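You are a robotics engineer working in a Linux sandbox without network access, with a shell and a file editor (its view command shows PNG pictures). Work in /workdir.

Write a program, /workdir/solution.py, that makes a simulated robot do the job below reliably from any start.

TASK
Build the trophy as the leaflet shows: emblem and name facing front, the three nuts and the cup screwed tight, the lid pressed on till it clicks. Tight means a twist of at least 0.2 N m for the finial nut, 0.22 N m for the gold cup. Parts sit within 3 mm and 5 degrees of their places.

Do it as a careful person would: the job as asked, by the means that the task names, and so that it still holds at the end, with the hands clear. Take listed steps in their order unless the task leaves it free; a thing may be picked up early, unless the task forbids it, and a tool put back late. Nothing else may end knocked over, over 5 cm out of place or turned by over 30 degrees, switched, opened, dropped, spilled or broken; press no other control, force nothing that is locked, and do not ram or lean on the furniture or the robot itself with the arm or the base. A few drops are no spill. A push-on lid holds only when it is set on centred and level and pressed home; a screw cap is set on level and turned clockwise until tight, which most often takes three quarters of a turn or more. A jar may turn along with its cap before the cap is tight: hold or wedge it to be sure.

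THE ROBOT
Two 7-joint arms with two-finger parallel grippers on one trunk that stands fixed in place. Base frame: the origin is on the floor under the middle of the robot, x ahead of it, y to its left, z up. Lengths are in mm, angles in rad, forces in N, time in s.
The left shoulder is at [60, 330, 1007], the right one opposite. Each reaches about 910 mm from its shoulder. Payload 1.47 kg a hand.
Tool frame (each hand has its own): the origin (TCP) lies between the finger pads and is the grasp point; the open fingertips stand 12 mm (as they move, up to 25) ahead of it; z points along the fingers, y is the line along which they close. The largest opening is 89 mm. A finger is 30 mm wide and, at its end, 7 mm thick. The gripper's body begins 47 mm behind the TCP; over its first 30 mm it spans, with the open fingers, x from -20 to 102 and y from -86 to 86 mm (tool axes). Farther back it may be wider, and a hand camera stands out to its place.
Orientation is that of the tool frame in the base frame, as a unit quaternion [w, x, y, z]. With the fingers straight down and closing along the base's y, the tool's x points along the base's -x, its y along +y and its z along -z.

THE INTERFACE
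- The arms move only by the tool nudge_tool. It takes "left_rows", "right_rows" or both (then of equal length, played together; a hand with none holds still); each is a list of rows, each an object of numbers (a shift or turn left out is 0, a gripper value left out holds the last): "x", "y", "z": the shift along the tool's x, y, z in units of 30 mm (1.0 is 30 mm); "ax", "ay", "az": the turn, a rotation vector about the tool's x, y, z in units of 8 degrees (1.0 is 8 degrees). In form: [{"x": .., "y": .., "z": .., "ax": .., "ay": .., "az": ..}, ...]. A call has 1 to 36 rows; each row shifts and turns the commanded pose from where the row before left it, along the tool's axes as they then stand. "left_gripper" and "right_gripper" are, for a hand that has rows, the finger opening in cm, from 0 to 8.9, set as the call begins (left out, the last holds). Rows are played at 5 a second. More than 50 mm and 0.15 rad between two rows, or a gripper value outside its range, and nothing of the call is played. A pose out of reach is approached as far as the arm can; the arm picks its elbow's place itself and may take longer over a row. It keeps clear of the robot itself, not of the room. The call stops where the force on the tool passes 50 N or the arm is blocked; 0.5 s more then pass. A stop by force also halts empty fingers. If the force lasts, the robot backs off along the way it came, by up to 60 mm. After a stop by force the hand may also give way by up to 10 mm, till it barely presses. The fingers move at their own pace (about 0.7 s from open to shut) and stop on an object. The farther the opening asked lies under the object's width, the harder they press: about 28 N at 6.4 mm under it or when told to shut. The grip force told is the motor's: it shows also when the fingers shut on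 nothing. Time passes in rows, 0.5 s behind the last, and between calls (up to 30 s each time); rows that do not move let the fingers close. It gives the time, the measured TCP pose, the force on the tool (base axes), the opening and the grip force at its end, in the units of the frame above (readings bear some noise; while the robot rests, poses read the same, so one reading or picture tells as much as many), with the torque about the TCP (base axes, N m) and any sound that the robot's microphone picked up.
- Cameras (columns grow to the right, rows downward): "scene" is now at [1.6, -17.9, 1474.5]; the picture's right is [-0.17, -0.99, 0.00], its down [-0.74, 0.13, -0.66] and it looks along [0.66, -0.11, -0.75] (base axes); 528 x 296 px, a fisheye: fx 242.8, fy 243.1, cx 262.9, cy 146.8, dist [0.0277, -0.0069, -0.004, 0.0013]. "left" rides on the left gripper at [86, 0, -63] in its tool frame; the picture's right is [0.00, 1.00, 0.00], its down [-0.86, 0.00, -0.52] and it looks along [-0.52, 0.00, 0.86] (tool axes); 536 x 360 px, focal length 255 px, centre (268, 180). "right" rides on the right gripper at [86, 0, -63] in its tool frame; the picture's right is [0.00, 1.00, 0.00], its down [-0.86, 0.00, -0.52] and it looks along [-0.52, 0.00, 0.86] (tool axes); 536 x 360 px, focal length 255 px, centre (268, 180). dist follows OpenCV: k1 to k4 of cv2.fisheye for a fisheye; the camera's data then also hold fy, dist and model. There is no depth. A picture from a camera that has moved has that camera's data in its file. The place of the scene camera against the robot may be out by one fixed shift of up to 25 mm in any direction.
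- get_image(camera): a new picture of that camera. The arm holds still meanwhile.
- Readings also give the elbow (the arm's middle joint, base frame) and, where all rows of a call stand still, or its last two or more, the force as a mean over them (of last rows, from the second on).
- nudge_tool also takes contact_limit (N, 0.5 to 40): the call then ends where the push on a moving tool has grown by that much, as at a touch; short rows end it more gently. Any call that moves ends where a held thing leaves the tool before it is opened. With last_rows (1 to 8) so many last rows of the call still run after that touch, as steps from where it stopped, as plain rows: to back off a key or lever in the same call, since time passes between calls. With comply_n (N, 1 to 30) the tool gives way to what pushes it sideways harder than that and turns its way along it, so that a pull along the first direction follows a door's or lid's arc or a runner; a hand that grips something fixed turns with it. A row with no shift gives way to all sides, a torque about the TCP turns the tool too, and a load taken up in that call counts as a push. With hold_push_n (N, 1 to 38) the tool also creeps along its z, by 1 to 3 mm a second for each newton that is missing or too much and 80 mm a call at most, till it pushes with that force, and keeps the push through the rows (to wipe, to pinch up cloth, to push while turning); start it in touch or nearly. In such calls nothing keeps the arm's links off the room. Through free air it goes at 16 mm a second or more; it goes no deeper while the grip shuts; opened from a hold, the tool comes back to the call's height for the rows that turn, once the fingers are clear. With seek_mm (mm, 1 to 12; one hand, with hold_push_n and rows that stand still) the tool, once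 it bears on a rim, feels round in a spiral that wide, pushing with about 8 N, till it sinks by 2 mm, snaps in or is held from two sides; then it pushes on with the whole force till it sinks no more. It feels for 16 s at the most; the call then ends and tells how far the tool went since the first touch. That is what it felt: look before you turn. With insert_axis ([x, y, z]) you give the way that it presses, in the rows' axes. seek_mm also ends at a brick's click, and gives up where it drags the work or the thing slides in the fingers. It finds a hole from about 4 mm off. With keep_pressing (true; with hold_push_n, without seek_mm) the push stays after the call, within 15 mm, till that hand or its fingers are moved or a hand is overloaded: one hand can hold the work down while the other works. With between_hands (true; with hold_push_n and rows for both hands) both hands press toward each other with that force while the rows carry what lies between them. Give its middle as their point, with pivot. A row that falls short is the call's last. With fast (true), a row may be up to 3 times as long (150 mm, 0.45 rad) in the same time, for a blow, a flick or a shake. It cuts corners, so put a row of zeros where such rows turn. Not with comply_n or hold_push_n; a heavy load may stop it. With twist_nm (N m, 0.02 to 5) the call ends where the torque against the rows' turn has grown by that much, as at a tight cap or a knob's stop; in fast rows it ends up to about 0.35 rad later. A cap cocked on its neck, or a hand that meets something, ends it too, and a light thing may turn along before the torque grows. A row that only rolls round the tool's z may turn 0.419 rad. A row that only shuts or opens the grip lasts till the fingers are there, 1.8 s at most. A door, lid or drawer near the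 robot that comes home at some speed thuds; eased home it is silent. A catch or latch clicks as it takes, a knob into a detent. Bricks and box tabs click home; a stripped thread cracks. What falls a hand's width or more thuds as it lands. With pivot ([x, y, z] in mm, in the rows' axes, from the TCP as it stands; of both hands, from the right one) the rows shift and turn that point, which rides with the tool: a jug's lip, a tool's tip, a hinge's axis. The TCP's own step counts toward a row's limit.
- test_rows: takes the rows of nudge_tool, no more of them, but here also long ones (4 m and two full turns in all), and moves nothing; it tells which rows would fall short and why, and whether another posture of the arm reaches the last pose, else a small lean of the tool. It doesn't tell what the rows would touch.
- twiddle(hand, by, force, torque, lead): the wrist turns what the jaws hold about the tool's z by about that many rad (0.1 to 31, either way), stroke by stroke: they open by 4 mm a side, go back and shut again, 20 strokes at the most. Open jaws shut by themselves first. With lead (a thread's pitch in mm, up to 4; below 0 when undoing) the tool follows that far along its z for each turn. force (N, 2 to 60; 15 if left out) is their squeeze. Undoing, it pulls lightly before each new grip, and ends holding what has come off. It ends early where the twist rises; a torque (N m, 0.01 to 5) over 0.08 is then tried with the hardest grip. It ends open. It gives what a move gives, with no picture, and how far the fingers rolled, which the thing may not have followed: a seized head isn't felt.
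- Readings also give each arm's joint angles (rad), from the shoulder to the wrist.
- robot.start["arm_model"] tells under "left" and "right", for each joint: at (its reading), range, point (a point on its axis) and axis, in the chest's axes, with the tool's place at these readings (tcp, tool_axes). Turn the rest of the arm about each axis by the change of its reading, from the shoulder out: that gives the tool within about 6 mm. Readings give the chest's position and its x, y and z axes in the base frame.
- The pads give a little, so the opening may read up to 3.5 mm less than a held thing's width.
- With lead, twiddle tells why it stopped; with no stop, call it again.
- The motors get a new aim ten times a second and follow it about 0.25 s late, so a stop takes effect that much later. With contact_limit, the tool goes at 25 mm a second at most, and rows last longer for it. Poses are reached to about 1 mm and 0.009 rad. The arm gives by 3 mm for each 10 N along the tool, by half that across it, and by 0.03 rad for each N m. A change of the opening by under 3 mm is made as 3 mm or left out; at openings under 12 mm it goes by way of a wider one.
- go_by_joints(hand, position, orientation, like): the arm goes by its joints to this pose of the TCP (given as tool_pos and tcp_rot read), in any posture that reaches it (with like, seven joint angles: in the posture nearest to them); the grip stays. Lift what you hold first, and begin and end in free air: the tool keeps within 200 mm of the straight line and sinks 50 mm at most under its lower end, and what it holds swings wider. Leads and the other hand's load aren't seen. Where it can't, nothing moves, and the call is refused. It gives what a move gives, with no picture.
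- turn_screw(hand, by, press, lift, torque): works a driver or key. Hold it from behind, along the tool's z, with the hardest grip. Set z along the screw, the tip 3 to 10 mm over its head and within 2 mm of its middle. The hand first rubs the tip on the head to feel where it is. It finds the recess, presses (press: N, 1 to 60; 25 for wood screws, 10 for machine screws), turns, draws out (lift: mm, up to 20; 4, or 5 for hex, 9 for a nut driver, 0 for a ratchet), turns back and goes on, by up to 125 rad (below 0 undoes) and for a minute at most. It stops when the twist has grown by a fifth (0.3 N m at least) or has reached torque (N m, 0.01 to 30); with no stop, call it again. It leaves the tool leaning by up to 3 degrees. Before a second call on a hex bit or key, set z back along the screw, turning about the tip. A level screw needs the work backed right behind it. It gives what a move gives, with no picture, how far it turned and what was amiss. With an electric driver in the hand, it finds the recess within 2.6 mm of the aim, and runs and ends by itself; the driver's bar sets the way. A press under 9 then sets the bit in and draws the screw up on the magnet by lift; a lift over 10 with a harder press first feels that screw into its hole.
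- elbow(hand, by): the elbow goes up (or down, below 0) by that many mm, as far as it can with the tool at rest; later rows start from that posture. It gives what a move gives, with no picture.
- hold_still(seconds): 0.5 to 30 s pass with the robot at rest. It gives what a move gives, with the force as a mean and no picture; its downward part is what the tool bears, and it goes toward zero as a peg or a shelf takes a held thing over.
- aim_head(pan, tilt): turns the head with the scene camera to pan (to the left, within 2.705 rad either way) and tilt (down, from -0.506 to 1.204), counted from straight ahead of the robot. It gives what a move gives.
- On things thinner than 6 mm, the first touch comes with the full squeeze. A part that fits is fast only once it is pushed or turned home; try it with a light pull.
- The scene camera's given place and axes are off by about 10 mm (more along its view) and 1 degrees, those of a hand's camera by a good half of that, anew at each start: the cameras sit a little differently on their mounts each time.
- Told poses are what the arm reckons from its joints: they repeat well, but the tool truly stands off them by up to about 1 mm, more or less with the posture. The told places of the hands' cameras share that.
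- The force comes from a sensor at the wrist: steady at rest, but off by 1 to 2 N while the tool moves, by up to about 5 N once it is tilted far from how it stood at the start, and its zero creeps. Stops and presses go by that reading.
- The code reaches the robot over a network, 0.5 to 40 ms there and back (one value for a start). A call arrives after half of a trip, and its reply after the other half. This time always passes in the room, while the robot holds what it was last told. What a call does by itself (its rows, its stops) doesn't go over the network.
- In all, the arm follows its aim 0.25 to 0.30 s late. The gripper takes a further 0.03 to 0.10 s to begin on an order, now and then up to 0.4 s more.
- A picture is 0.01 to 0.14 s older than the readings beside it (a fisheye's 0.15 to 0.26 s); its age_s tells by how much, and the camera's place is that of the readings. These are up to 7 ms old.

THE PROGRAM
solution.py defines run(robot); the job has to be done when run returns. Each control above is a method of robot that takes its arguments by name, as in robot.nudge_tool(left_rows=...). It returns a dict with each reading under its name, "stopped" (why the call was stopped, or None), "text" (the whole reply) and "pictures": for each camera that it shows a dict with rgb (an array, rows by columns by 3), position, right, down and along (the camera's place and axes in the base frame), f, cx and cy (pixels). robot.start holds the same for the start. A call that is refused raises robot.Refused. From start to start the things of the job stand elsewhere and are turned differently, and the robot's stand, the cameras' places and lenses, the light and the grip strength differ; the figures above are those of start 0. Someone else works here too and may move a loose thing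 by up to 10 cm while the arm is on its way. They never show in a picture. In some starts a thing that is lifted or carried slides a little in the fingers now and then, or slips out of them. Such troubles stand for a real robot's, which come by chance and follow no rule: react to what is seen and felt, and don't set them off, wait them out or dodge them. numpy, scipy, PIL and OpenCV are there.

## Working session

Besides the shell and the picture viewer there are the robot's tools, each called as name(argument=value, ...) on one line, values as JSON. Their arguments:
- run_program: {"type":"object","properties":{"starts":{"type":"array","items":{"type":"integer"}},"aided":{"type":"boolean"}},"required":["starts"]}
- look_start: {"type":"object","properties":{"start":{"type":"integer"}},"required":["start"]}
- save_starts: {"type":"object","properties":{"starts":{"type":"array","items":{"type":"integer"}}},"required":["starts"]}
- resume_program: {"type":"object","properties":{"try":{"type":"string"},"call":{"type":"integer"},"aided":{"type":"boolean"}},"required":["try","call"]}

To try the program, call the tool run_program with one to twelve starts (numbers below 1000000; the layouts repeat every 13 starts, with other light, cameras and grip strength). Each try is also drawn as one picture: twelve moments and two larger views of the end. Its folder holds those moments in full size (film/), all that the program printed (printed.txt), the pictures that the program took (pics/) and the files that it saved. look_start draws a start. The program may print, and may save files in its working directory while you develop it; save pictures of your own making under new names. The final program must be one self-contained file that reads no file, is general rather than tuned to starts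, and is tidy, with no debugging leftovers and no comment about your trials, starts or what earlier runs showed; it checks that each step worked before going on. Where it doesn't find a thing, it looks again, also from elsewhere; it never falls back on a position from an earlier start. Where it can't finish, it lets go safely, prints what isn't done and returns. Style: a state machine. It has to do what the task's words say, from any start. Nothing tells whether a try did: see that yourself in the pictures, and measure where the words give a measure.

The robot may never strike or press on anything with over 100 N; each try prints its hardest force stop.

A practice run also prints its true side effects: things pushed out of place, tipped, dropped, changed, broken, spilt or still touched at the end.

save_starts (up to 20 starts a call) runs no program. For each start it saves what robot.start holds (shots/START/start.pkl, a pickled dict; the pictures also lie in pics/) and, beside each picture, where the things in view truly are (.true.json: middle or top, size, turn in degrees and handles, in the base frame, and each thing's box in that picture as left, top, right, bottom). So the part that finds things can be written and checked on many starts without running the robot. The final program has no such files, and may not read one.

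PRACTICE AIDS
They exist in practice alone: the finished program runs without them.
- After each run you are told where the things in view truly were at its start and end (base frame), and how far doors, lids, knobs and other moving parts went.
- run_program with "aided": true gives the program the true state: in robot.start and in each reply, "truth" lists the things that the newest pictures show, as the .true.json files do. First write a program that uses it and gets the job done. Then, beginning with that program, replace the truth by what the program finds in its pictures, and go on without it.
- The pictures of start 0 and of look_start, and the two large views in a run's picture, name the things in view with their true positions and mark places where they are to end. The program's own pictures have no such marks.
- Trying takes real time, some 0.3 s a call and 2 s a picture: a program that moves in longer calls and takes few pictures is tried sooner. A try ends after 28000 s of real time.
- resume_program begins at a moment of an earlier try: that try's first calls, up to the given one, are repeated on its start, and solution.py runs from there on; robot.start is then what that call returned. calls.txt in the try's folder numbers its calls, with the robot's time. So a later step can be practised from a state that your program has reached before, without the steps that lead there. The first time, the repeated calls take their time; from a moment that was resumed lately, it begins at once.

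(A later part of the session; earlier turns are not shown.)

View /workdir/start0/pics/000_scene.png

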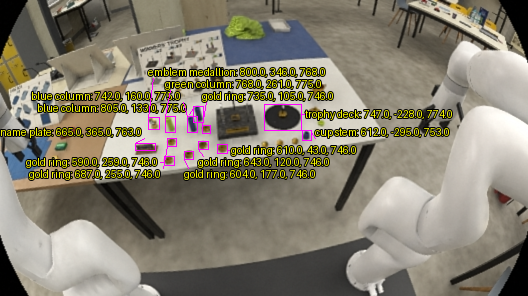

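```bash
cd /workdir && cut -c1-210 runs/012_start0/log.txt | sed -n '28,130p'
```

```text
27 picture right
28 nudge r rows=7 -> [440.3, -330.5, 1040.5] F [0.3, 0.2, 0.0] Mz 0.0 w 88.9 j6 1.307 t 48.4  | 
740.4882836059453
29 nudge l rows=21 gripper=5.7 -> [609.9, 42.7, 822.9] F [0.4, -0.2, 0.5] Mz 0.0 w 56.6 j6 0.627 t 73.4  | 
30 picture left
relook ring [(1.0, 87)] [0.43 0.06 0.  ] 0.0
31 nudge l rows=4 -> [610.2, 42.9, 775.7] F [0.3, 0.3, 0.0] Mz -0.02 w 56.6 j6 0.534 t 75.0  | 
32 nudge l rows=2 contact_limit=6 -> [610.3, 42.6, 766.8] F [-0.1, -0.1, 0.1] Mz 0.0 w 56.6 j6 0.52 t 76.0  | 
33 nudge l rows=1 gripper=2.7 -> [610.5, 42.5, 767.6] F [0.1, -0.3, 1.9] Mz 0.0 w 36.1 j6 0.52 t 77.3  | 
34 nudge l rows=3 -> [610.4, 43.3, 807.6] F [0.2, 0.1, 0.3] Mz -0.02 w 36.1 j6 0.595 t 78.5  | 
35 picture left
in hand ring [(0.5432098765432098, 81)] [-0.25 -0.12  0.07] [-0.   0.7  0. ] [-5.42 -0.13 27.19]
36 nudge l rows=17 -> [595.1, 329.8, 771.5] F [0.5, -0.1, 0.6] Mz -0.02 w 36.1 j6 0.335 t 82.5  | 
37 nudge l rows=6 contact_limit=4 -> [595.2, 329.8, 767.6] F [0.0, 0.1, 0.2] Mz -0.01 w 36.1 j6 0.326 t 84.3 stopped in row 6 (left hand): the force on the tool changed by as much as was asked; the commanded po
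38 nudge l rows=1 gripper=5.01 -> [595.2, 329.8, 767.5] F [0.5, 0.0, 0.0] Mz 0.0 w 50.2 j6 0.326 t 85.3  | 
39 nudge l rows=3 -> [594.3, 329.9, 847.1] F [0.2, 0.1, 0.0] Mz -0.02 w 50.2 j6 0.522 t 86.4  | 
40 nudge l rows=9 -> [439.3, 331.4, 1040.1] F [0.1, 0.1, 0.2] Mz -0.01 w 50.2 j6 1.316 t 89.5  | 
41 nudge r rows=18 gripper=4.8 -> [596.9, -123.6, 821.5] F [0.0, 0.1, 0.1] Mz 0.0 w 47.5 j6 0.869 t 94.1  | 
42 picture right
relook nut [(0.9850746268656716, 67)] [ 0.45 -0.06  0.  ] 0.0
43 nudge r rows=4 -> [595.9, -123.5, 774.3] F [-0.1, 0.5, 0.3] Mz 0.02 w 47.5 j6 0.773 t 95.5  | 
44 nudge r rows=1 -> [597.1, -123.1, 775.6] F [0.2, 0.3, -0.2] Mz 0.01 w 47.5 j6 0.775 t 96.3  | 
45 nudge r rows=2 contact_limit=6 -> [596.9, -123.3, 767.5] F [-0.1, 0.3, 0.0] Mz 0.01 w 47.5 j6 0.759 t 97.2  | 
46 nudge r rows=1 gripper=1.8 -> [596.8, -123.5, 767.4] F [0.1, 0.1, 0.3] Mz 0.01 w 25.8 j6 0.759 t 98.9  | 
47 nudge r rows=3 -> [597.0, -123.9, 806.9] F [-0.1, 0.2, -0.8] Mz 0.0 w 25.8 j6 0.84 t 100.0  | 
48 picture right
in hand nut [(0.9607843137254902, 51)] [-0.59  0.13  0.04] [ 0.  -0.3  0. ] [-0.51 -0.08 27.44]
49 nudge r rows=18 -> [600.1, -440.1, 772.0] F [0.0, 0.3, -0.5] Mz 0.0 w 25.8 j6 0.698 t 104.4  | 
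50 nudge r rows=6 contact_limit=4 -> [600.6, -440.3, 767.2] F [0.1, 0.2, 0.3] Mz 0.0 w 25.8 j6 0.688 t 106.3 stopped in row 6 (right hand): the force on the tool changed by as much as was asked; the commanded p
51 nudge r rows=1 gripper=3.98 -> [600.5, -440.3, 767.2] F [-0.2, 0.2, -0.2] Mz 0.0 w 39.9 j6 0.688 t 107.2  | 
52 nudge r rows=3 -> [600.5, -440.0, 847.7] F [-0.1, 0.3, 0.1] Mz 0.0 w 39.9 j6 0.869 t 108.5  | 
53 nudge r rows=22 gripper=3.0 -> [672.1, -24.6, 820.4] F [-0.1, 0.2, 0.5] Mz 0.0 w 30.0 j6 1.138 t 113.5  | 
54 nudge r rows=2 -> [671.8, -25.0, 803.7] F [0.0, 0.1, 0.0] Mz 0.0 w 30.0 j6 1.107 t 114.4  | 
55 nudge r rows=4 contact_limit=6 -> [671.6, -24.8, 794.6] F [-0.1, 0.3, 0.1] Mz 0.01 w 30.0 j6 1.087 t 115.8  | 
56 nudge r rows=1 gripper=0.5 -> [672.0, -25.0, 794.5] F [0.2, 0.3, 0.3] Mz -0.02 w 13.3 j6 1.087 t 116.7  | 
57 nudge r rows=20 -> [563.0, -59.4, 795.7] F [10.5, 1.4, 0.0] Mz -0.02 w 13.3 j6 0.77 t 121.3  | 
58 nudge r rows=1 gripper=3.0 -> [562.9, -59.4, 795.7] F [0.0, 0.4, -0.1] Mz 0.0 w 30.0 j6 0.77 t 122.8  | 
59 nudge r rows=5 gripper=3.0 -> [559.5, -59.5, 924.8] F [-0.2, 0.3, -0.2] Mz 0.0 w 30.0 j6 1.079 t 124.5  | 
60 picture right
base [(0.8343949044585988, 314)] [636.57789235 -53.54617103 740.        ] -0.05675456082456954
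61 nudge r rows=13 -> [437.8, -329.8, 1040.5] F [-0.1, 0.4, 0.0] Mz -0.01 w 30.0 j6 1.321 t 127.8  | 
62 nudge l rows=10 gripper=8.9 -> [649.9, -20.5, 929.6] F [0.2, -0.1, 0.1] Mz 0.0 w 88.9 j6 0.826 t 130.5  | 
63 picture left
base [(0.7684563758389261, 298)] [636.71402012 -53.53870257 740.        ] -0.02212270345424916
64 nudge l rows=17 gripper=2.6 -> [665.2, 366.0, 842.3] F [0.2, 0.2, -0.2] Mz 0.0 w 25.5 j6 1.019 t 135.9  | 
65 picture left
relook name plate in its holder [(0.49142857142857144, 175)] [0.87 0.29 0.  ] -4.217705815769587
66 nudge l rows=3 gripper=8.9 -> [665.5, 367.1, 912.1] F [0.1, 0.0, -0.2] Mz 0.0 w 88.9 j6 1.166 t 137.1  | 
67 picture left
68 nudge l rows=5 gripper=2.6 -> [665.5, 365.6, 841.6] F [0.3, 0.0, 0.2] Mz 0.0 w 25.5 j6 1.026 t 139.0  | 
69 picture left
relook name plate in its holder [(0.5113636363636364, 176)] [0.95 0.56 0.  ] -4.298861697773659
70 nudge l rows=4 -> [665.7, 366.8, 794.7] F [0.5, 0.0, 0.2] Mz 0.0 w 25.5 j6 0.93 t 140.5  | 
71 nudge l rows=1 -> [666.9, 367.0, 795.3] F [0.2, 0.5, 0.3] Mz -0.01 w 25.5 j6 0.922 t 141.2  | 
72 nudge l rows=1 -> [666.2, 366.1, 794.5] F [0.2, -0.1, -0.1] Mz 0.0 w 25.5 j6 0.923 t 141.9  | 
73 nudge l rows=2 contact_limit=6 -> [666.6, 366.0, 786.2] F [0.1, 0.3, 0.0] Mz 0.01 w 25.5 j6 0.909 t 142.9  | 
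74 nudge l rows=1 gripper=0.0 -> [666.6, 366.0, 786.2] F [0.2, 0.4, -0.2] Mz 0.0 w 4.2 j6 0.909 t 144.2  | 
75 nudge l rows=3 -> [665.8, 366.4, 826.0] F [0.1, 0.3, -0.1] Mz 0.0 w 4.2 j6 0.988 t 145.4  | 
76 nudge l rows=21 -> [563.1, -54.6, 830.2] F [-0.2, -0.1, -0.1] Mz 0.0 w 4.2 j6 1.07 t 150.3  | 
77 picture left
in hand name plate [(0.5294117647058824, 51)] [ 1.69 -0.89  0.  ] [-0.  0. -0.] [ 1.   -0.59 40.2 ]
base seen [(0.8514056224899599, 249)] [0.96 0.97 0.  ] 0.06
78 nudge l rows=1 -> [561.6, -52.7, 819.9] F [0.2, 0.0, 0.3] Mz 0.0 w 4.2 j6 1.054 t 151.1  | 
miss [-0.17 -0.24  0.2 ]
79 nudge l rows=6 contact_limit=5 -> [562.7, -51.8, 811.3] F [2.5, -0.2, 1.3] Mz 0.08 w 4.2 j6 1.033 t 152.8  | 
80 nudge l rows=2 contact_limit=8 -> [562.8, -52.6, 809.0] F [1.5, 0.2, 4.8] Mz 0.1 w 4.2 j6 1.03 t 153.8  | 
ends [ 1.2  -0.09 -0.2 ]
81 nudge l rows=1 gripper=1.42 -> [562.8, -52.6, 808.9] F [0.1, 0.3, 0.2] Mz 0.0 w 14.1 j6 1.03 t 155.6  | 
82 nudge l rows=8 -> [561.7, -52.6, 915.6] F [-0.2, 0.3, 0.0] Mz 0.0 w 14.1 j6 1.251 t 157.7  | 
83 picture left
84 nudge l rows=20 gripper=6.4 -> [796.0, 350.0, 848.0] F [0.3, 0.6, 0.0] Mz -0.03 w 63.5 j6 1.033 t 162.5  | 
85 picture left
relook medallion [(1.0, 101)] [ 0.11 -0.3   0.  ] -29.858809407274325
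86 nudge l rows=4 -> [795.9, 349.6, 800.4] F [0.0, 0.0, 0.1] Mz 0.0 w 63.5 j6 0.942 t 163.9  | 
87 nudge l rows=1 -> [795.7, 348.5, 800.7] F [0.0, 0.1, 0.4] Mz 0.01 w 63.5 j6 0.941 t 164.7  | 
88 nudge l rows=2 contact_limit=6 -> [795.6, 348.4, 792.2] F [0.0, 0.1, 0.0] Mz 0.0 w 63.5 j6 0.927 t 165.6  | 
89 nudge l rows=1 gripper=3.4 -> [796.1, 349.0, 792.2] F [0.3, 0.3, 0.0] Mz 0.0 w 42.2 j6 0.93 t 167.3  | 
90 nudge l rows=3 -> [795.5, 348.8, 831.6] F [0.1, 0.2, 0.0] Mz 0.0 w 42.2 j6 1.002 t 168.4  | 
91 picture left
in hand medallion [(0.3310344827586207, 145)] [-0.99 -0.32 -0.01] [-0. -0.  0.] [-6.94 -0.25 52.09]
92 nudge l rows=10 -> [666.3, 309.7, 798.0] F [1.0, 0.1, 1.7] Mz -0.01 w 41.4 j6 0.534 t 171.1  | 
93 nudge l rows=6 contact_limit=4 -> [666.5, 309.7, 798.0] F [0.3, 0.2, 0.7] Mz -0.01 w 41.4 j6 0.536 t 172.3 stopped in row 3 (left hand): the force on the tool changed by as much as was asked; the commanded p
94 nudge l rows=1 gripper=5.54 -> [666.4, 309.7, 797.9] F [0.2, 0.2, 0.3] Mz -0.01 w 55.1 j6 0.536 t 173.3  | 
95 nudge l rows=3 -> [665.1, 310.0, 877.6] F [0.2, 0.6, 0.0] Mz -0.02 w 55.1 j6 0.707 t 174.4  | 
96 nudge l rows=17 gripper=3.1 -> [670.6, 309.6, 859.0] F [0.1, 0.3, 0.0] Mz 0.01 w 31.2 j6 1.054 t 179.1  | 
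97 picture left
relook medallion [(0.5425531914893617, 94)] [1.27 4.2  0.  ] -4.344338144865928
98 nudge l rows=4 -> [671.4, 314.9, 813.8] F [0.2, 0.2, 0.1] Mz 0.01 w 31.2 j6 0.962 t 181.3  | 
99 nudge l rows=1 -> [671.3, 313.6, 813.5] F [0.1, 0.1, 0.1] Mz 0.01 w 31.2 j6 0.962 t 182.1  | 
100 nudge l rows=2 contact_limit=6 -> [671.6, 313.6, 805.9] F [0.3, 0.3, -0.1] Mz 0.01 w 31.2 j6 0.948 t 183.0  | 
101 nudge l rows=1 gripper=0.1 -> [671.5, 313.6, 805.9] F [0.2, 0.5, 0.1] Mz 0.0 w 0.0 j6 0.948 t 184.2  | 
102 nudge l rows=3 -> [670.7, 313.7, 846.0] F [-0.2, 0.3, -0.2] Mz 0.0 w 0.0 j6 1.025 t 185.3  | 
103 nudge l rows=21 -> [637.5, -53.9, 856.1] F [0.0, 0.1, 0.4] Mz 0.0 w 0.0 j6 1.3 t 190.0  | 
104 picture left
in hand medallion [(0.16666666666666666, 54)] [ 1.67 -1.4   0.  ] [-0.  0.  0.] [ 0.79 -1.08 65.9 ]
base seen [(0.6341463414634146, 287)] [0.51 0.18 0.  ] 0.19
105 nudge l rows=1 -> [635.3, -52.6, 845.6] F [0.2, -0.1, 0.4] Mz 0.01 w 0.0 j6 1.264 t 190.9  | 
miss [-0.24 -0.1   0.21]
106 nudge l rows=6 contact_limit=5 -> [635.6, -52.7, 836.8] F [0.0, 0.3, 0.0] Mz 0.0 w 0.0 j6 1.248 t 192.6  | 
107 nudge l rows=2 contact_limit=8 -> [635.4, -52.5, 831.9] F [0.3, 0.4, 0.0] Mz 0.01 w 0.0 j6 1.237 t 193.6  | 
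ends [-0.14 -0.04 -2.99]
108 nudge l rows=1 gripper=1.0 -> [634.1, -53.4, 831.2] F [-3.2, 1.0, -0.2] Mz 0.05 w 9.1 j6 1.23 t 194.5  | 
109 nudge l rows=6 -> [635.5, -52.6, 921.6] F [0.4, -0.2, -0.3] Mz 0.01 w 9.9 j6 1.457 t 196.3  | 
```

```bash
cd /workdir && cut -c1-200 runs/022_start0/log.txt | sed -n '20,100p'; cat runs/012_start0/../012_start0/printed.txt | tail -30; ls runs/012_start0 | head -20
```

```text
298 picture right
base [(0.9705882352941176, 68)] [634.26 -52.95 740.  ] 0.7 deck [(0.7653061224489796, 196)] [635.5  -51.88 863.  ] -2.45
299 nudge r rows=7 gripper=8.9 -> [560.0, -199.4, 949.6] F [0.0, 0.5, -0.3] Mz -0.03 w 88.5 j6 0.735 t 494.3  | 
300 picture right
base [(0.9908256880733946, 109)] [636.4  -52.28 740.  ] 0.55 deck [(0.0, 0)] [636.36 -52.03 863.  ] 0.63
301 nudge r rows=4 -> [559.8, -299.4, 950.3] F [-0.2, 0.3, -0.2] Mz -0.04 w 88.5 j6 0.846 t 495.7  | 
302 nudge r rows=15 gripper=4.8 -> [599.7, -440.2, 822.9] F [0.4, 0.0, -0.5] Mz -0.02 w 48.3 j6 0.827 t 499.6  | 
303 picture right
relook nut [(0.9402985074626866, 67)] [ 0.44 -0.23  0.  ] 0.0
304 nudge r rows=4 -> [600.0, -440.2, 775.8] F [0.1, -0.1, -0.3] Mz -0.03 w 48.3 j6 0.724 t 501.2  | 
305 nudge r rows=2 contact_limit=6 -> [599.8, -440.2, 767.9] F [-0.2, -0.2, -0.6] Mz -0.04 w 48.3 j6 0.709 t 502.2  | 
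306 nudge r rows=1 gripper=1.8 -> [599.8, -440.3, 767.8] F [0.3, -0.3, -0.3] Mz -0.03 w 25.8 j6 0.709 t 503.6  | 
307 nudge r rows=3 -> [600.1, -439.9, 807.9] F [0.1, -0.1, -0.9] Mz -0.03 w 25.8 j6 0.794 t 504.8  | 
308 picture right
in hand nut [(0.9615384615384616, 52)] [-0.49  0.48  0.03] [-0.  -0.3  0. ] [ 0.21  0.36 27.82]
309 nudge r rows=19 -> [694.0, -51.8, 919.9] F [-0.1, -0.2, -0.9] Mz -0.02 w 25.8 j6 1.414 t 509.3  | 
[0.387, 0.923, 0.058, 0.803, -0.045, 1.414, -1.314] 2.2696039628877998
310 nudge r rows=1 -> [694.0, -52.2, 919.9] F [-0.2, -0.3, -0.9] Mz -0.02 w 25.8 j6 1.414 t 510.1  | 
311 nudge r rows=1 -> [695.2, -48.7, 912.7] F [0.0, 0.1, -0.4] Mz -0.02 w 25.8 j6 1.403 t 510.8  | 
312 nudge r rows=1 -> [693.4, -47.9, 911.9] F [-0.1, 0.0, -0.9] Mz -0.02 w 25.8 j6 1.396 t 511.6  | 
TRY (0, 3.5) miss [-0.34  0.31  0.08] [-0.1  0.  -0.9]
313 nudge r rows=9 contact_limit=4 -> [693.6, -47.8, 909.2] F [-0.3, 0.1, 0.3] Mz -0.02 w 25.8 j6 1.389 t 513.5 stopped in row 7 (right hand): the force on the tool changed by as much as was asked; th
ends [-0.14  3.87  0.38]
314 nudge r rows=1 -> [693.7, -47.8, 909.2] F [0.1, -0.1, 1.5] Mz -0.03 w 25.8 j6 1.388 t 514.2  | 
315 nudge r rows=2 -> [694.0, -48.3, 909.2] F [0.9, -0.6, 2.8] Mz -0.01 w 25.8 j6 1.384 t 515.1  | 
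at [0.47 3.1  0.38]
316 nudge r rows=1 -> [693.1, -48.5, 912.9] F [-0.2, -0.1, -0.7] Mz -0.02 w 25.8 j6 1.398 t 515.9  | 
pull False [-0.58  2.95  4.08]
317 nudge r rows=1 -> [693.3, -48.5, 909.5] F [-0.2, 0.0, -0.8] Mz -0.02 w 25.8 j6 1.388 t 516.6  | 
318 nudge r rows=1 -> [693.3, -48.3, 909.3] F [-0.3, -0.2, 1.0] Mz -0.02 w 25.8 j6 1.386 t 517.4  | 
319 nudge r rows=3 -> [694.2, -48.4, 909.2] F [1.4, 0.6, 2.0] Mz -0.01 w 25.8 j6 1.395 t 518.5  | 
at [0.38 2.53 0.38]
320 nudge r rows=1 -> [693.5, -48.5, 912.2] F [0.0, 0.1, -0.3] Mz -0.04 w 25.8 j6 1.407 t 519.3  | 
pull False [-0.37  2.44  3.38]
321 nudge r rows=1 -> [693.6, -48.3, 909.0] F [-0.2, 0.1, -0.2] Mz -0.03 w 25.8 j6 1.398 t 520.0  | 
322 nudge r rows=1 -> [693.4, -48.2, 915.8] F [-0.2, -0.1, -0.7] Mz -0.03 w 25.8 j6 1.419 t 520.8  | 
free? [-0.2 -0.1 -0.7] [-0.47  2.74  6.98]
323 picture right
in hand nut [(0.803921568627451, 51)] [ 0.61 -0.67  0.  ] [-0. -0. -0.] [ 0.83 -0.31 27.83]
324 nudge r rows=2 -> [693.6, -48.4, 915.7] F [0.0, -0.2, -1.0] Mz -0.02 w 25.8 j6 1.398 t 521.8  | 
325 nudge r rows=1 -> [691.1, -52.6, 912.0] F [0.2, -0.2, -0.7] Mz -0.02 w 25.8 j6 1.375 t 522.5  | 
TRY (-2.5, 0) miss [ 0.17 -0.56  0.18] [ 0.2 -0.2 -0.7]
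326 nudge r rows=9 contact_limit=4 -> [691.8, -52.8, 907.7] F [1.9, 0.2, -1.0] Mz -0.03 w 25.8 j6 1.365 t 524.0 stopped in row 5 (right hand): the force on the tool changed by as much as was asked; th
ends [-1.63 -0.73 -1.12]
327 nudge r rows=1 -> [691.8, -52.8, 907.6] F [2.9, 0.2, -0.1] Mz -0.03 w 25.8 j6 1.361 t 524.8  | 
328 nudge r rows=2 -> [691.3, -51.2, 907.7] F [1.4, 1.8, 0.6] Mz 0.01 w 25.8 j6 1.368 t 525.7  | 
at [-1.75  0.29 -1.12]
329 nudge r rows=1 -> [691.3, -51.2, 907.7] F [3.4, 2.5, -5.5] Mz 0.0 w 25.8 j6 1.372 t 526.4  | 
pull True [-1.81  0.23 -1.12]
330 nudge r rows=1 -> [691.3, -51.2, 907.7] F [2.8, 2.4, -2.8] Mz 0.01 w 25.8 j6 1.37 t 527.2  | 
331 nudge r rows=3 -> [690.9, -52.5, 911.1] F [-0.1, -0.2, -0.3] Mz -0.03 w 25.8 j6 1.37 t 528.4  | 
332 nudge r rows=1 -> [690.9, -52.3, 917.3] F [0.0, 0.0, -0.5] Mz -0.02 w 25.8 j6 1.393 t 529.3  | 
free? [ 0.   0.  -0.5] [-2.96 -0.01  8.48]
333 picture right
in hand nut [(1.0, 50)] [-0.06  0.35 -0.01] [-0.  0.  0.] [ 0.76  0.04 27.82]
334 nudge r rows=5 -> [691.0, -52.4, 917.5] F [-0.1, 0.0, -0.5] Mz -0.03 w 25.8 j6 1.421 t 530.9  | 
335 nudge r rows=1 -> [694.0, -53.0, 911.8] F [0.0, 0.2, -0.7] Mz -0.03 w 25.8 j6 1.415 t 531.7  | 
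336 nudge r rows=1 -> [695.0, -53.3, 911.7] F [-0.2, -0.3, -1.1] Mz -0.02 w 25.8 j6 1.421 t 532.4  | 
TRY (0, -1.6) miss [ 0.13 -0.03 -0.12] [-0.2 -0.3 -1.1]
337 nudge r rows=9 contact_limit=4 -> [695.2, -52.4, 907.9] F [0.2, 0.1, -0.9] Mz -0.01 w 25.8 j6 1.41 t 534.1 stopped in row 6 (right hand): the force on the tool changed by as much as was asked; the
ends [ 0.22 -0.73 -0.91]
338 nudge r rows=1 -> [695.1, -52.5, 908.0] F [3.6, 2.2, -0.5] Mz -0.02 w 25.8 j6 1.401 t 534.9  | 
339 nudge r rows=2 -> [694.4, -53.5, 907.5] F [-2.5, -2.0, 2.4] Mz -0.03 w 25.8 j6 1.374 t 536.0  | 
at [ 0.02 -1.24 -1.31]
340 nudge r rows=1 -> [694.4, -53.5, 907.6] F [-1.2, -2.4, -6.4] Mz -0.04 w 25.8 j6 1.381 t 536.7  | 
pull True [-0.01 -1.29 -1.21]
341 nudge r rows=1 -> [694.4, -53.5, 907.6] F [-1.9, -2.7, -4.2] Mz -0.04 w 25.8 j6 1.381 t 537.5  | 
342 nudge r rows=3 -> [694.8, -53.1, 910.6] F [-0.3, 0.1, -1.0] Mz -0.03 w 25.8 j6 1.422 t 538.6  | 
343 nudge r rows=1 -> [694.4, -52.8, 917.3] F [-0.1, 0.1, -1.2] Mz -0.03 w 25.8 j6 1.442 t 539.4  | 
free? [-0.1  0.1 -1.2] [-0.58 -1.38  8.49]
344 picture right
in hand nut [(0.9615384615384616, 52)] [ 0.42 -0.04  0.02] [ 0.  -0.3 -0. ] [ 1.18 -0.   27.84]
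345 nudge r rows=7 -> [695.0, -53.6, 918.2] F [-0.4, -0.1, -0.8] Mz -0.01 w 25.8 j6 1.688 t 541.3  | right hand out of reach, approached as far as the arm can: row 2 (row 2: joint 7 at its end (1 is a
346 nudge r rows=17 -> [694.3, -53.4, 918.0] F [-0.1, 0.0, -1.0] Mz -0.02 w 25.8 j6 1.798 t 542.2  | right hand out of reach, approached as far as the arm can: row 1 (row 1: joint 7 at its end (1 is a
calls.txt
film
film.png
log.txt
p0004_left.pkl
p0006_left.pkl
p0008_left.pkl
p0010_left.pkl
p0012_left.pkl
p0014_left.pkl
p0017_right.pkl
p0019_right.pkl
p0021_right.pkl
p0023_right.pkl
p0025_right.pkl
p0027_right.pkl
p0030_left.pkl
p0035_left.pkl
p0042_right.pkl
p0048_right.pkl
```

```bash
cd /workdir && cut -c1-200 runs/012_start0/log.txt | sed -n '131,215p' | grep -v '^[0-9]* picture'; ls runs/021_start0/*.txt; grep -n "spin\|twist\|press\|snap" runs/020_start0/log.txt | head -40 | cut -c1-260
```

```text
111 nudge l rows=15 gripper=5.7 -> [733.6, 105.7, 823.1] F [0.0, 0.2, -0.4] Mz 0.01 w 57.4 j6 0.775 t 200.4  | 
relook ring [(1.0, 87)] [-0.01  0.19  0.  ] 0.0
113 nudge l rows=4 -> [734.2, 105.9, 777.5] F [0.2, 0.2, 0.2] Mz 0.0 w 57.4 j6 0.693 t 201.9  | 
114 nudge l rows=2 contact_limit=6 -> [734.0, 105.1, 771.7] F [0.1, -0.6, 2.6] Mz -0.01 w 57.4 j6 0.682 t 202.8  | 
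115 nudge l rows=1 gripper=2.7 -> [734.1, 106.4, 769.9] F [0.4, 0.5, 2.2] Mz 0.0 w 34.6 j6 0.675 t 204.5  | 
116 nudge l rows=3 -> [733.8, 105.9, 809.2] F [0.3, 0.3, 0.0] Mz -0.02 w 34.6 j6 0.742 t 205.6  | 
117 nudge l rows=12 -> [693.2, -52.6, 925.0] F [0.2, 0.2, -0.2] Mz 0.0 w 34.6 j6 1.089 t 208.6  | 
in hand ring [(0.9473684210526315, 76)] [ 1.48 -0.48  0.07] [ 0.   0.4 -0. ] [-4.220e+00 -1.000e-02  2.947e+01]
base seen [(0.86875, 160)] [-0.72  0.13  0.  ] 0.11
119 nudge l rows=1 -> [691.7, -51.4, 913.3] F [0.1, 0.4, -0.3] Mz 0.0 w 34.6 j6 1.054 t 209.6  | 
120 nudge l rows=1 -> [691.8, -52.2, 913.5] F [0.3, 0.7, 0.2] Mz -0.02 w 34.6 j6 1.065 t 210.3  | 
miss [-0.35 -0.02 -0.13]
121 nudge l rows=6 contact_limit=5 -> [692.4, -51.8, 904.0] F [0.5, 0.0, -0.1] Mz 0.0 w 34.6 j6 1.042 t 212.1  | 
122 nudge l rows=18 contact_limit=8 -> [692.4, -51.6, 850.4] F [0.6, 0.4, -0.2] Mz -0.01 w 34.6 j6 0.934 t 216.2  | 
ends [ 0.39  0.65 51.78]
123 nudge l rows=1 gripper=4.46 -> [692.4, -51.5, 850.4] F [0.3, 0.2, 0.1] Mz -0.01 w 44.5 j6 0.934 t 217.2  | 
124 nudge l rows=6 -> [691.9, -52.7, 931.1] F [0.4, 0.3, -0.4] Mz -0.01 w 44.5 j6 1.117 t 218.9  | 
126 nudge l rows=12 gripper=5.7 -> [641.4, 120.5, 825.3] F [0.2, -0.1, 0.5] Mz 0.0 w 56.2 j6 0.562 t 222.1  | 
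relook ring [(0.9767441860465116, 86)] [ 0.4  -0.26  0.  ] 0.0
128 nudge l rows=4 -> [641.0, 119.7, 777.0] F [0.0, 0.1, 0.0] Mz 0.0 w 56.2 j6 0.469 t 223.7  | 
129 nudge l rows=1 -> [642.3, 120.6, 776.7] F [0.3, 0.5, 0.1] Mz -0.01 w 56.2 j6 0.471 t 224.4  | 
130 nudge l rows=1 -> [642.1, 119.5, 776.9] F [0.4, 0.2, 0.3] Mz -0.01 w 56.2 j6 0.471 t 225.2  | 
131 nudge l rows=1 -> [641.2, 119.8, 777.0] F [0.2, 0.3, -0.1] Mz -0.01 w 56.2 j6 0.469 t 225.9  | 
132 nudge l rows=2 contact_limit=6 -> [640.7, 120.0, 769.4] F [0.5, -0.1, -0.1] Mz 0.0 w 56.2 j6 0.45 t 226.9  | 
133 nudge l rows=1 gripper=2.7 -> [640.7, 120.1, 769.3] F [0.5, 0.1, -0.3] Mz -0.01 w 35.0 j6 0.45 t 228.5  | 
134 nudge l rows=3 -> [641.0, 120.6, 808.9] F [0.4, 0.3, -0.3] Mz -0.01 w 35.0 j6 0.527 t 229.7  | 
135 nudge l rows=14 -> [605.4, -103.1, 924.5] F [0.5, 0.2, 0.2] Mz -0.01 w 35.0 j6 0.969 t 233.2  | 
in hand ring [(0.8846153846153846, 78)] [0.35 0.37 0.08] [ 0.   0.5 -0. ] [-4.04 -0.03 29.18]
base seen [(0.8776595744680851, 188)] [1.43 0.79 0.  ] 0.19
137 nudge l rows=1 -> [604.9, -101.4, 913.4] F [0.4, 0.5, 0.1] Mz -0.01 w 35.0 j6 0.955 t 234.0  | 
138 nudge l rows=1 -> [605.8, -102.5, 913.0] F [0.2, 0.3, -0.2] Mz -0.01 w 35.0 j6 0.965 t 234.9  | 
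139 nudge l rows=1 -> [605.7, -102.5, 913.1] F [0.1, 0.3, 0.0] Mz 0.0 w 35.0 j6 0.965 t 235.7  | 
miss [ 0.44 -0.32 -0.22]
140 nudge l rows=6 contact_limit=5 -> [605.0, -101.9, 904.0] F [1.9, -0.5, -0.1] Mz 0.01 w 35.0 j6 0.939 t 237.4  | 
141 nudge l rows=18 contact_limit=8 -> [605.5, -101.8, 850.4] F [2.9, 1.5, 1.1] Mz 0.0 w 35.0 j6 0.831 t 241.6  | 
ends [ 0.33  0.5  52.08]
142 nudge l rows=1 gripper=4.5 -> [604.2, -102.7, 850.3] F [0.5, 0.0, 0.1] Mz 0.0 w 44.8 j6 0.82 t 242.5  | 
143 nudge l rows=6 -> [604.3, -102.3, 930.4] F [0.2, 0.2, 0.0] Mz -0.01 w 44.8 j6 0.99 t 244.2  | 
145 nudge l rows=15 gripper=5.7 -> [600.9, 177.9, 824.1] F [0.3, -0.1, 0.5] Mz -0.01 w 56.6 j6 0.456 t 248.1  | 
relook ring [(1.0, 86)] [0.44 0.1  0.  ] 0.0
147 nudge l rows=4 -> [601.8, 177.7, 777.2] F [0.4, 0.1, 0.3] Mz -0.01 w 56.6 j6 0.353 t 249.5  | 
148 nudge l rows=1 -> [602.7, 177.9, 776.7] F [0.2, 0.4, 0.1] Mz -0.01 w 56.6 j6 0.354 t 250.2  | 
149 nudge l rows=2 contact_limit=6 -> [602.8, 178.3, 768.7] F [0.4, 0.3, 0.1] Mz -0.01 w 56.6 j6 0.335 t 251.2  | 
150 nudge l rows=1 gripper=2.7 -> [602.6, 177.8, 768.6] F [0.4, 0.4, 0.1] Mz -0.01 w 35.7 j6 0.339 t 252.1  | 
151 nudge l rows=3 -> [602.0, 177.9, 808.6] F [0.3, 0.2, 0.1] Mz -0.01 w 35.7 j6 0.426 t 253.4  | 
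152 nudge l rows=13 -> [606.8, -3.2, 923.3] F [0.3, 0.1, -0.4] Mz 0.01 w 35.7 j6 0.84 t 256.6  | 
in hand ring [(0.6707317073170732, 82)] [-0.35 -0.21  0.08] [-0.   0.6 -0. ] [-5.25 -0.05 28.33]
base seen [(0.7350993377483444, 302)] [0.07 0.62 0.  ] 0.1
154 nudge l rows=1 -> [607.0, -2.6, 912.6] F [0.4, 0.2, -0.5] Mz 0.0 w 35.7 j6 0.829 t 257.4  | 
155 nudge l rows=1 -> [606.9, -2.4, 912.4] F [0.3, 0.0, -0.1] Mz 0.0 w 35.7 j6 0.829 t 258.2  | 
156 nudge l rows=1 -> [605.4, -3.4, 912.4] F [0.4, 0.0, -0.1] Mz 0.0 w 35.7 j6 0.827 t 258.9  | 
157 nudge l rows=1 -> [606.7, -2.5, 912.7] F [0.1, -0.1, 0.0] Mz 0.02 w 35.7 j6 0.833 t 259.7  | 
miss [ 0.31  0.3  -0.07]
158 nudge l rows=6 contact_limit=5 -> [607.0, -2.2, 907.3] F [0.3, 0.5, 0.0] Mz -0.01 w 35.7 j6 0.82 t 261.6 stopped in row 6 (left hand): the force on the tool changed by as much as was asked; the co
HIT at 109.52300575837012
159 nudge l rows=1 hold_push_n=8 seek_mm=4 insert_axis=[-0.23, 0.01, 0.97] -> [603.7, -1.6, 834.1] F [-1.8, 0.7, 0.5] Mz 0.02 w 35.7 j6 0.634 t 273.5 stopped in row 1 (left hand): it sank and bears ag
ends [-2.22  1.15 36.35]
160 nudge l rows=1 gripper=4.57 -> [605.5, -1.9, 834.6] F [-0.1, 0.4, 0.7] Mz -0.01 w 45.6 j6 0.637 t 274.4  | 
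161 nudge l rows=6 -> [606.2, -1.1, 913.9] F [0.4, 0.3, -0.3] Mz -0.01 w 45.6 j6 0.806 t 276.2  | 
163 nudge l rows=14 gripper=4.8 -> [764.7, 262.7, 867.1] F [0.3, 0.2, 0.2] Mz -0.02 w 48.6 j6 0.66 t 279.6  | 
relook green column [(0.9659090909090909, 88)] [0.18 0.   0.  ] 0.0
165 nudge l rows=4 -> [764.8, 262.8, 819.8] F [0.4, 0.1, 0.0] Mz 0.01 w 48.6 j6 0.559 t 281.3  | 
166 nudge l rows=1 -> [763.6, 263.2, 821.2] F [0.3, 0.3, 0.0] Mz -0.01 w 48.6 j6 0.559 t 282.1  | 
167 nudge l rows=2 contact_limit=6 -> [763.5, 263.3, 812.7] F [0.3, 0.2, -0.1] Mz -0.01 w 48.6 j6 0.545 t 283.0  | 
168 nudge l rows=1 gripper=1.8 -> [763.6, 262.9, 812.7] F [0.2, 0.2, -0.1] Mz 0.0 w 25.5 j6 0.545 t 284.7  | 
169 nudge l rows=3 -> [763.7, 262.9, 852.6] F [0.3, 0.4, -0.8] Mz -0.02 w 25.5 j6 0.621 t 285.8  | 
170 nudge l rows=17 -> [691.0, -51.2, 968.0] F [0.2, 0.0, -0.1] Mz 0.0 w 25.5 j6 0.97 t 289.8  | 
in hand green column [(0.717948717948718, 78)] [1.26 0.08 0.25] [-0.   1.3  0. ] [-1.906e+01 -2.000e-02  7.022e+01]
base seen [(0.9398496240601504, 133)] [-0.96  0.48  0.  ] 0.75
172 nudge l rows=1 -> [690.7, -50.8, 956.7] F [0.5, 0.0, -0.4] Mz 0.0 w 25.5 j6 0.983 t 290.8  | 
miss [-0.14  0.48  0.08]
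173 nudge l rows=6 contact_limit=5 -> [690.8, -50.6, 946.8] F [0.0, 1.8, -0.9] Mz 0.0 w 25.5 j6 0.965 t 292.6  | 
174 nudge l rows=33 contact_limit=8 -> [690.6, -49.4, 887.0] F [-0.9, 3.1, -2.6] Mz 0.01 w 25.5 j6 0.822 t 297.6 stopped in row 22 (left hand): the force on the tool changed by as much as was asked; t
runs/021_start0/calls.txt
runs/021_start0/log.txt
runs/021_start0/printed.txt
30:379 nudge r rows=3 hold_push_n=12 keep_pressing=True -> [692.4, -520.6, 845.0] F [-3.0, 1.4, 10.4] Mz -0.02 w 14.4 j6 1.094 t 677.3  | right_still pressing with: 12
31:press [2.   0.25 0.07] [-3.   1.4 10.4]
32:380 nudge r rows=3 hold_push_n=20 keep_pressing=True -> [694.7, -521.2, 845.2] F [-3.9, 1.5, 18.4] Mz -0.03 w 14.4 j6 1.087 t 678.4  | right_still pressing with: 20
33:press [ 4.65 -0.38  0.28] [-3.9  1.5 18.4]
34:381 nudge r rows=3 hold_push_n=28 keep_pressing=True -> [696.2, -521.2, 844.3] F [-4.7, 2.1, 25.1] Mz -0.02 w 14.4 j6 1.08 t 679.6  | right_still pressing with: 28 heard: snap
35:press [ 6.4  -0.49 -0.62] [-4.7  2.1 25.1]
36:382 nudge r rows=3 hold_push_n=36 keep_pressing=True -> [697.3, -521.4, 844.4] F [-7.1, 2.5, 34.2] Mz -0.02 w 14.4 j6 1.077 t 680.7  | right_still pressing with: 36
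37:press [ 7.67 -0.79 -0.51] [-7.1  2.5 34.2]
```

View /workdir/runs/012_start0/film.png

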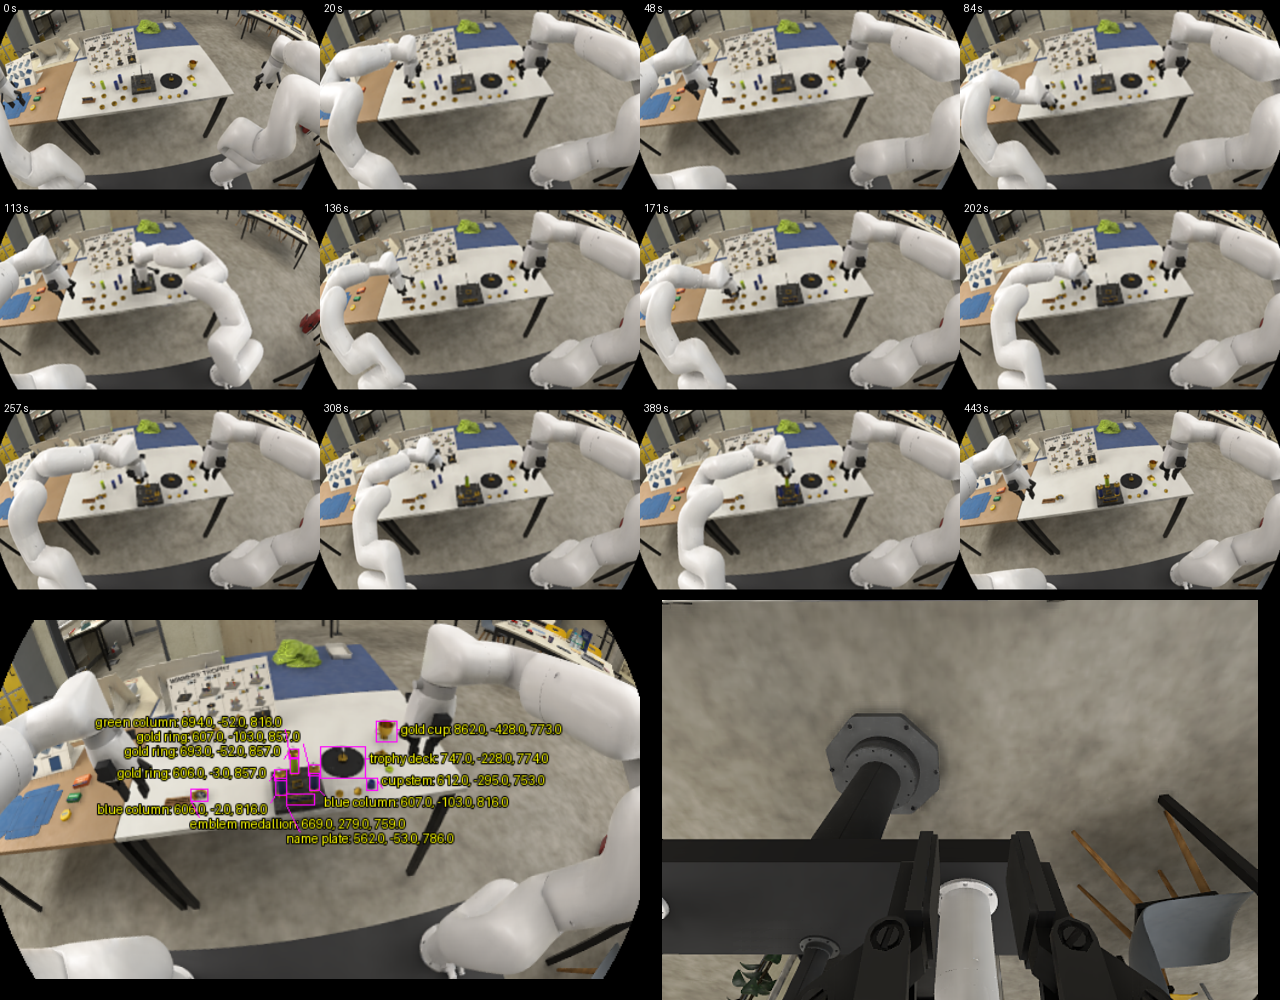

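```bash
cd /workdir && cat runs/0{12,13,14,15,16,17,18,19,20,21,22}_start0/log.txt | grep -o 't [0-9.]* .*|.*' | sed 's/^t [0-9.]* //; s/[0-9][0-9.]*/N/g' | sort | uniq -c | sort -rn | cut -c1-520 | head -30
```

```text
    532  | 
     15 stopped in row N (right hand): the force on the tool changed by as much as was asked; the commanded pose now lies on the row's line, as far along as the tool got | stopped in row N (right hand): the force on the tool changed by as much as was asked; the commanded pose now lies on the row's line, as far along as the tool got
     12  | right hand out of reach, approached as far as the arm can: row N (row N: joint N at its end (N is at the shoulder); short by N mm and N rad)
      9 stopped in row N (left hand): the force on the tool changed by as much as was asked; the commanded pose now lies on the row's line, as far along as the tool got | stopped in row N (left hand): the force on the tool changed by as much as was asked; the commanded pose now lies on the row's line, as far along as the tool got
      3  | right_still pressing with: N
      3  | fingers rolled: N strokes: N
      2 the twist at the wrist rose to the torque asked for | fingers rolled: N strokes: N stopped: the twist at the wrist rose to the torque asked for
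      2 stopped in row N (right hand): the torque grew by the amount asked; the commanded pose is now the measured one | stopped in row N (right hand): the torque grew by the amount asked; the commanded pose is now the measured one
      2 stopped in row N (left hand): it sank and bears again, or is held from two sides; the commanded pose is now the measured one | the left tool went since the first touch: [-N, N, -N] stopped in row N (left hand): it sank and bears again, or is held from two sides; the commanded pose is now the measured one
      1 stopped in row N (left hand): it sank and bears again, or is held from two sides; the commanded pose is now the measured one | the left tool went since the first touch: [-N, -N, -N] stopped in row N (left hand): it sank and bears again, or is held from two sides; the commanded pose is now the measured one
      1  | right_still pressing with: N heard: snap
```

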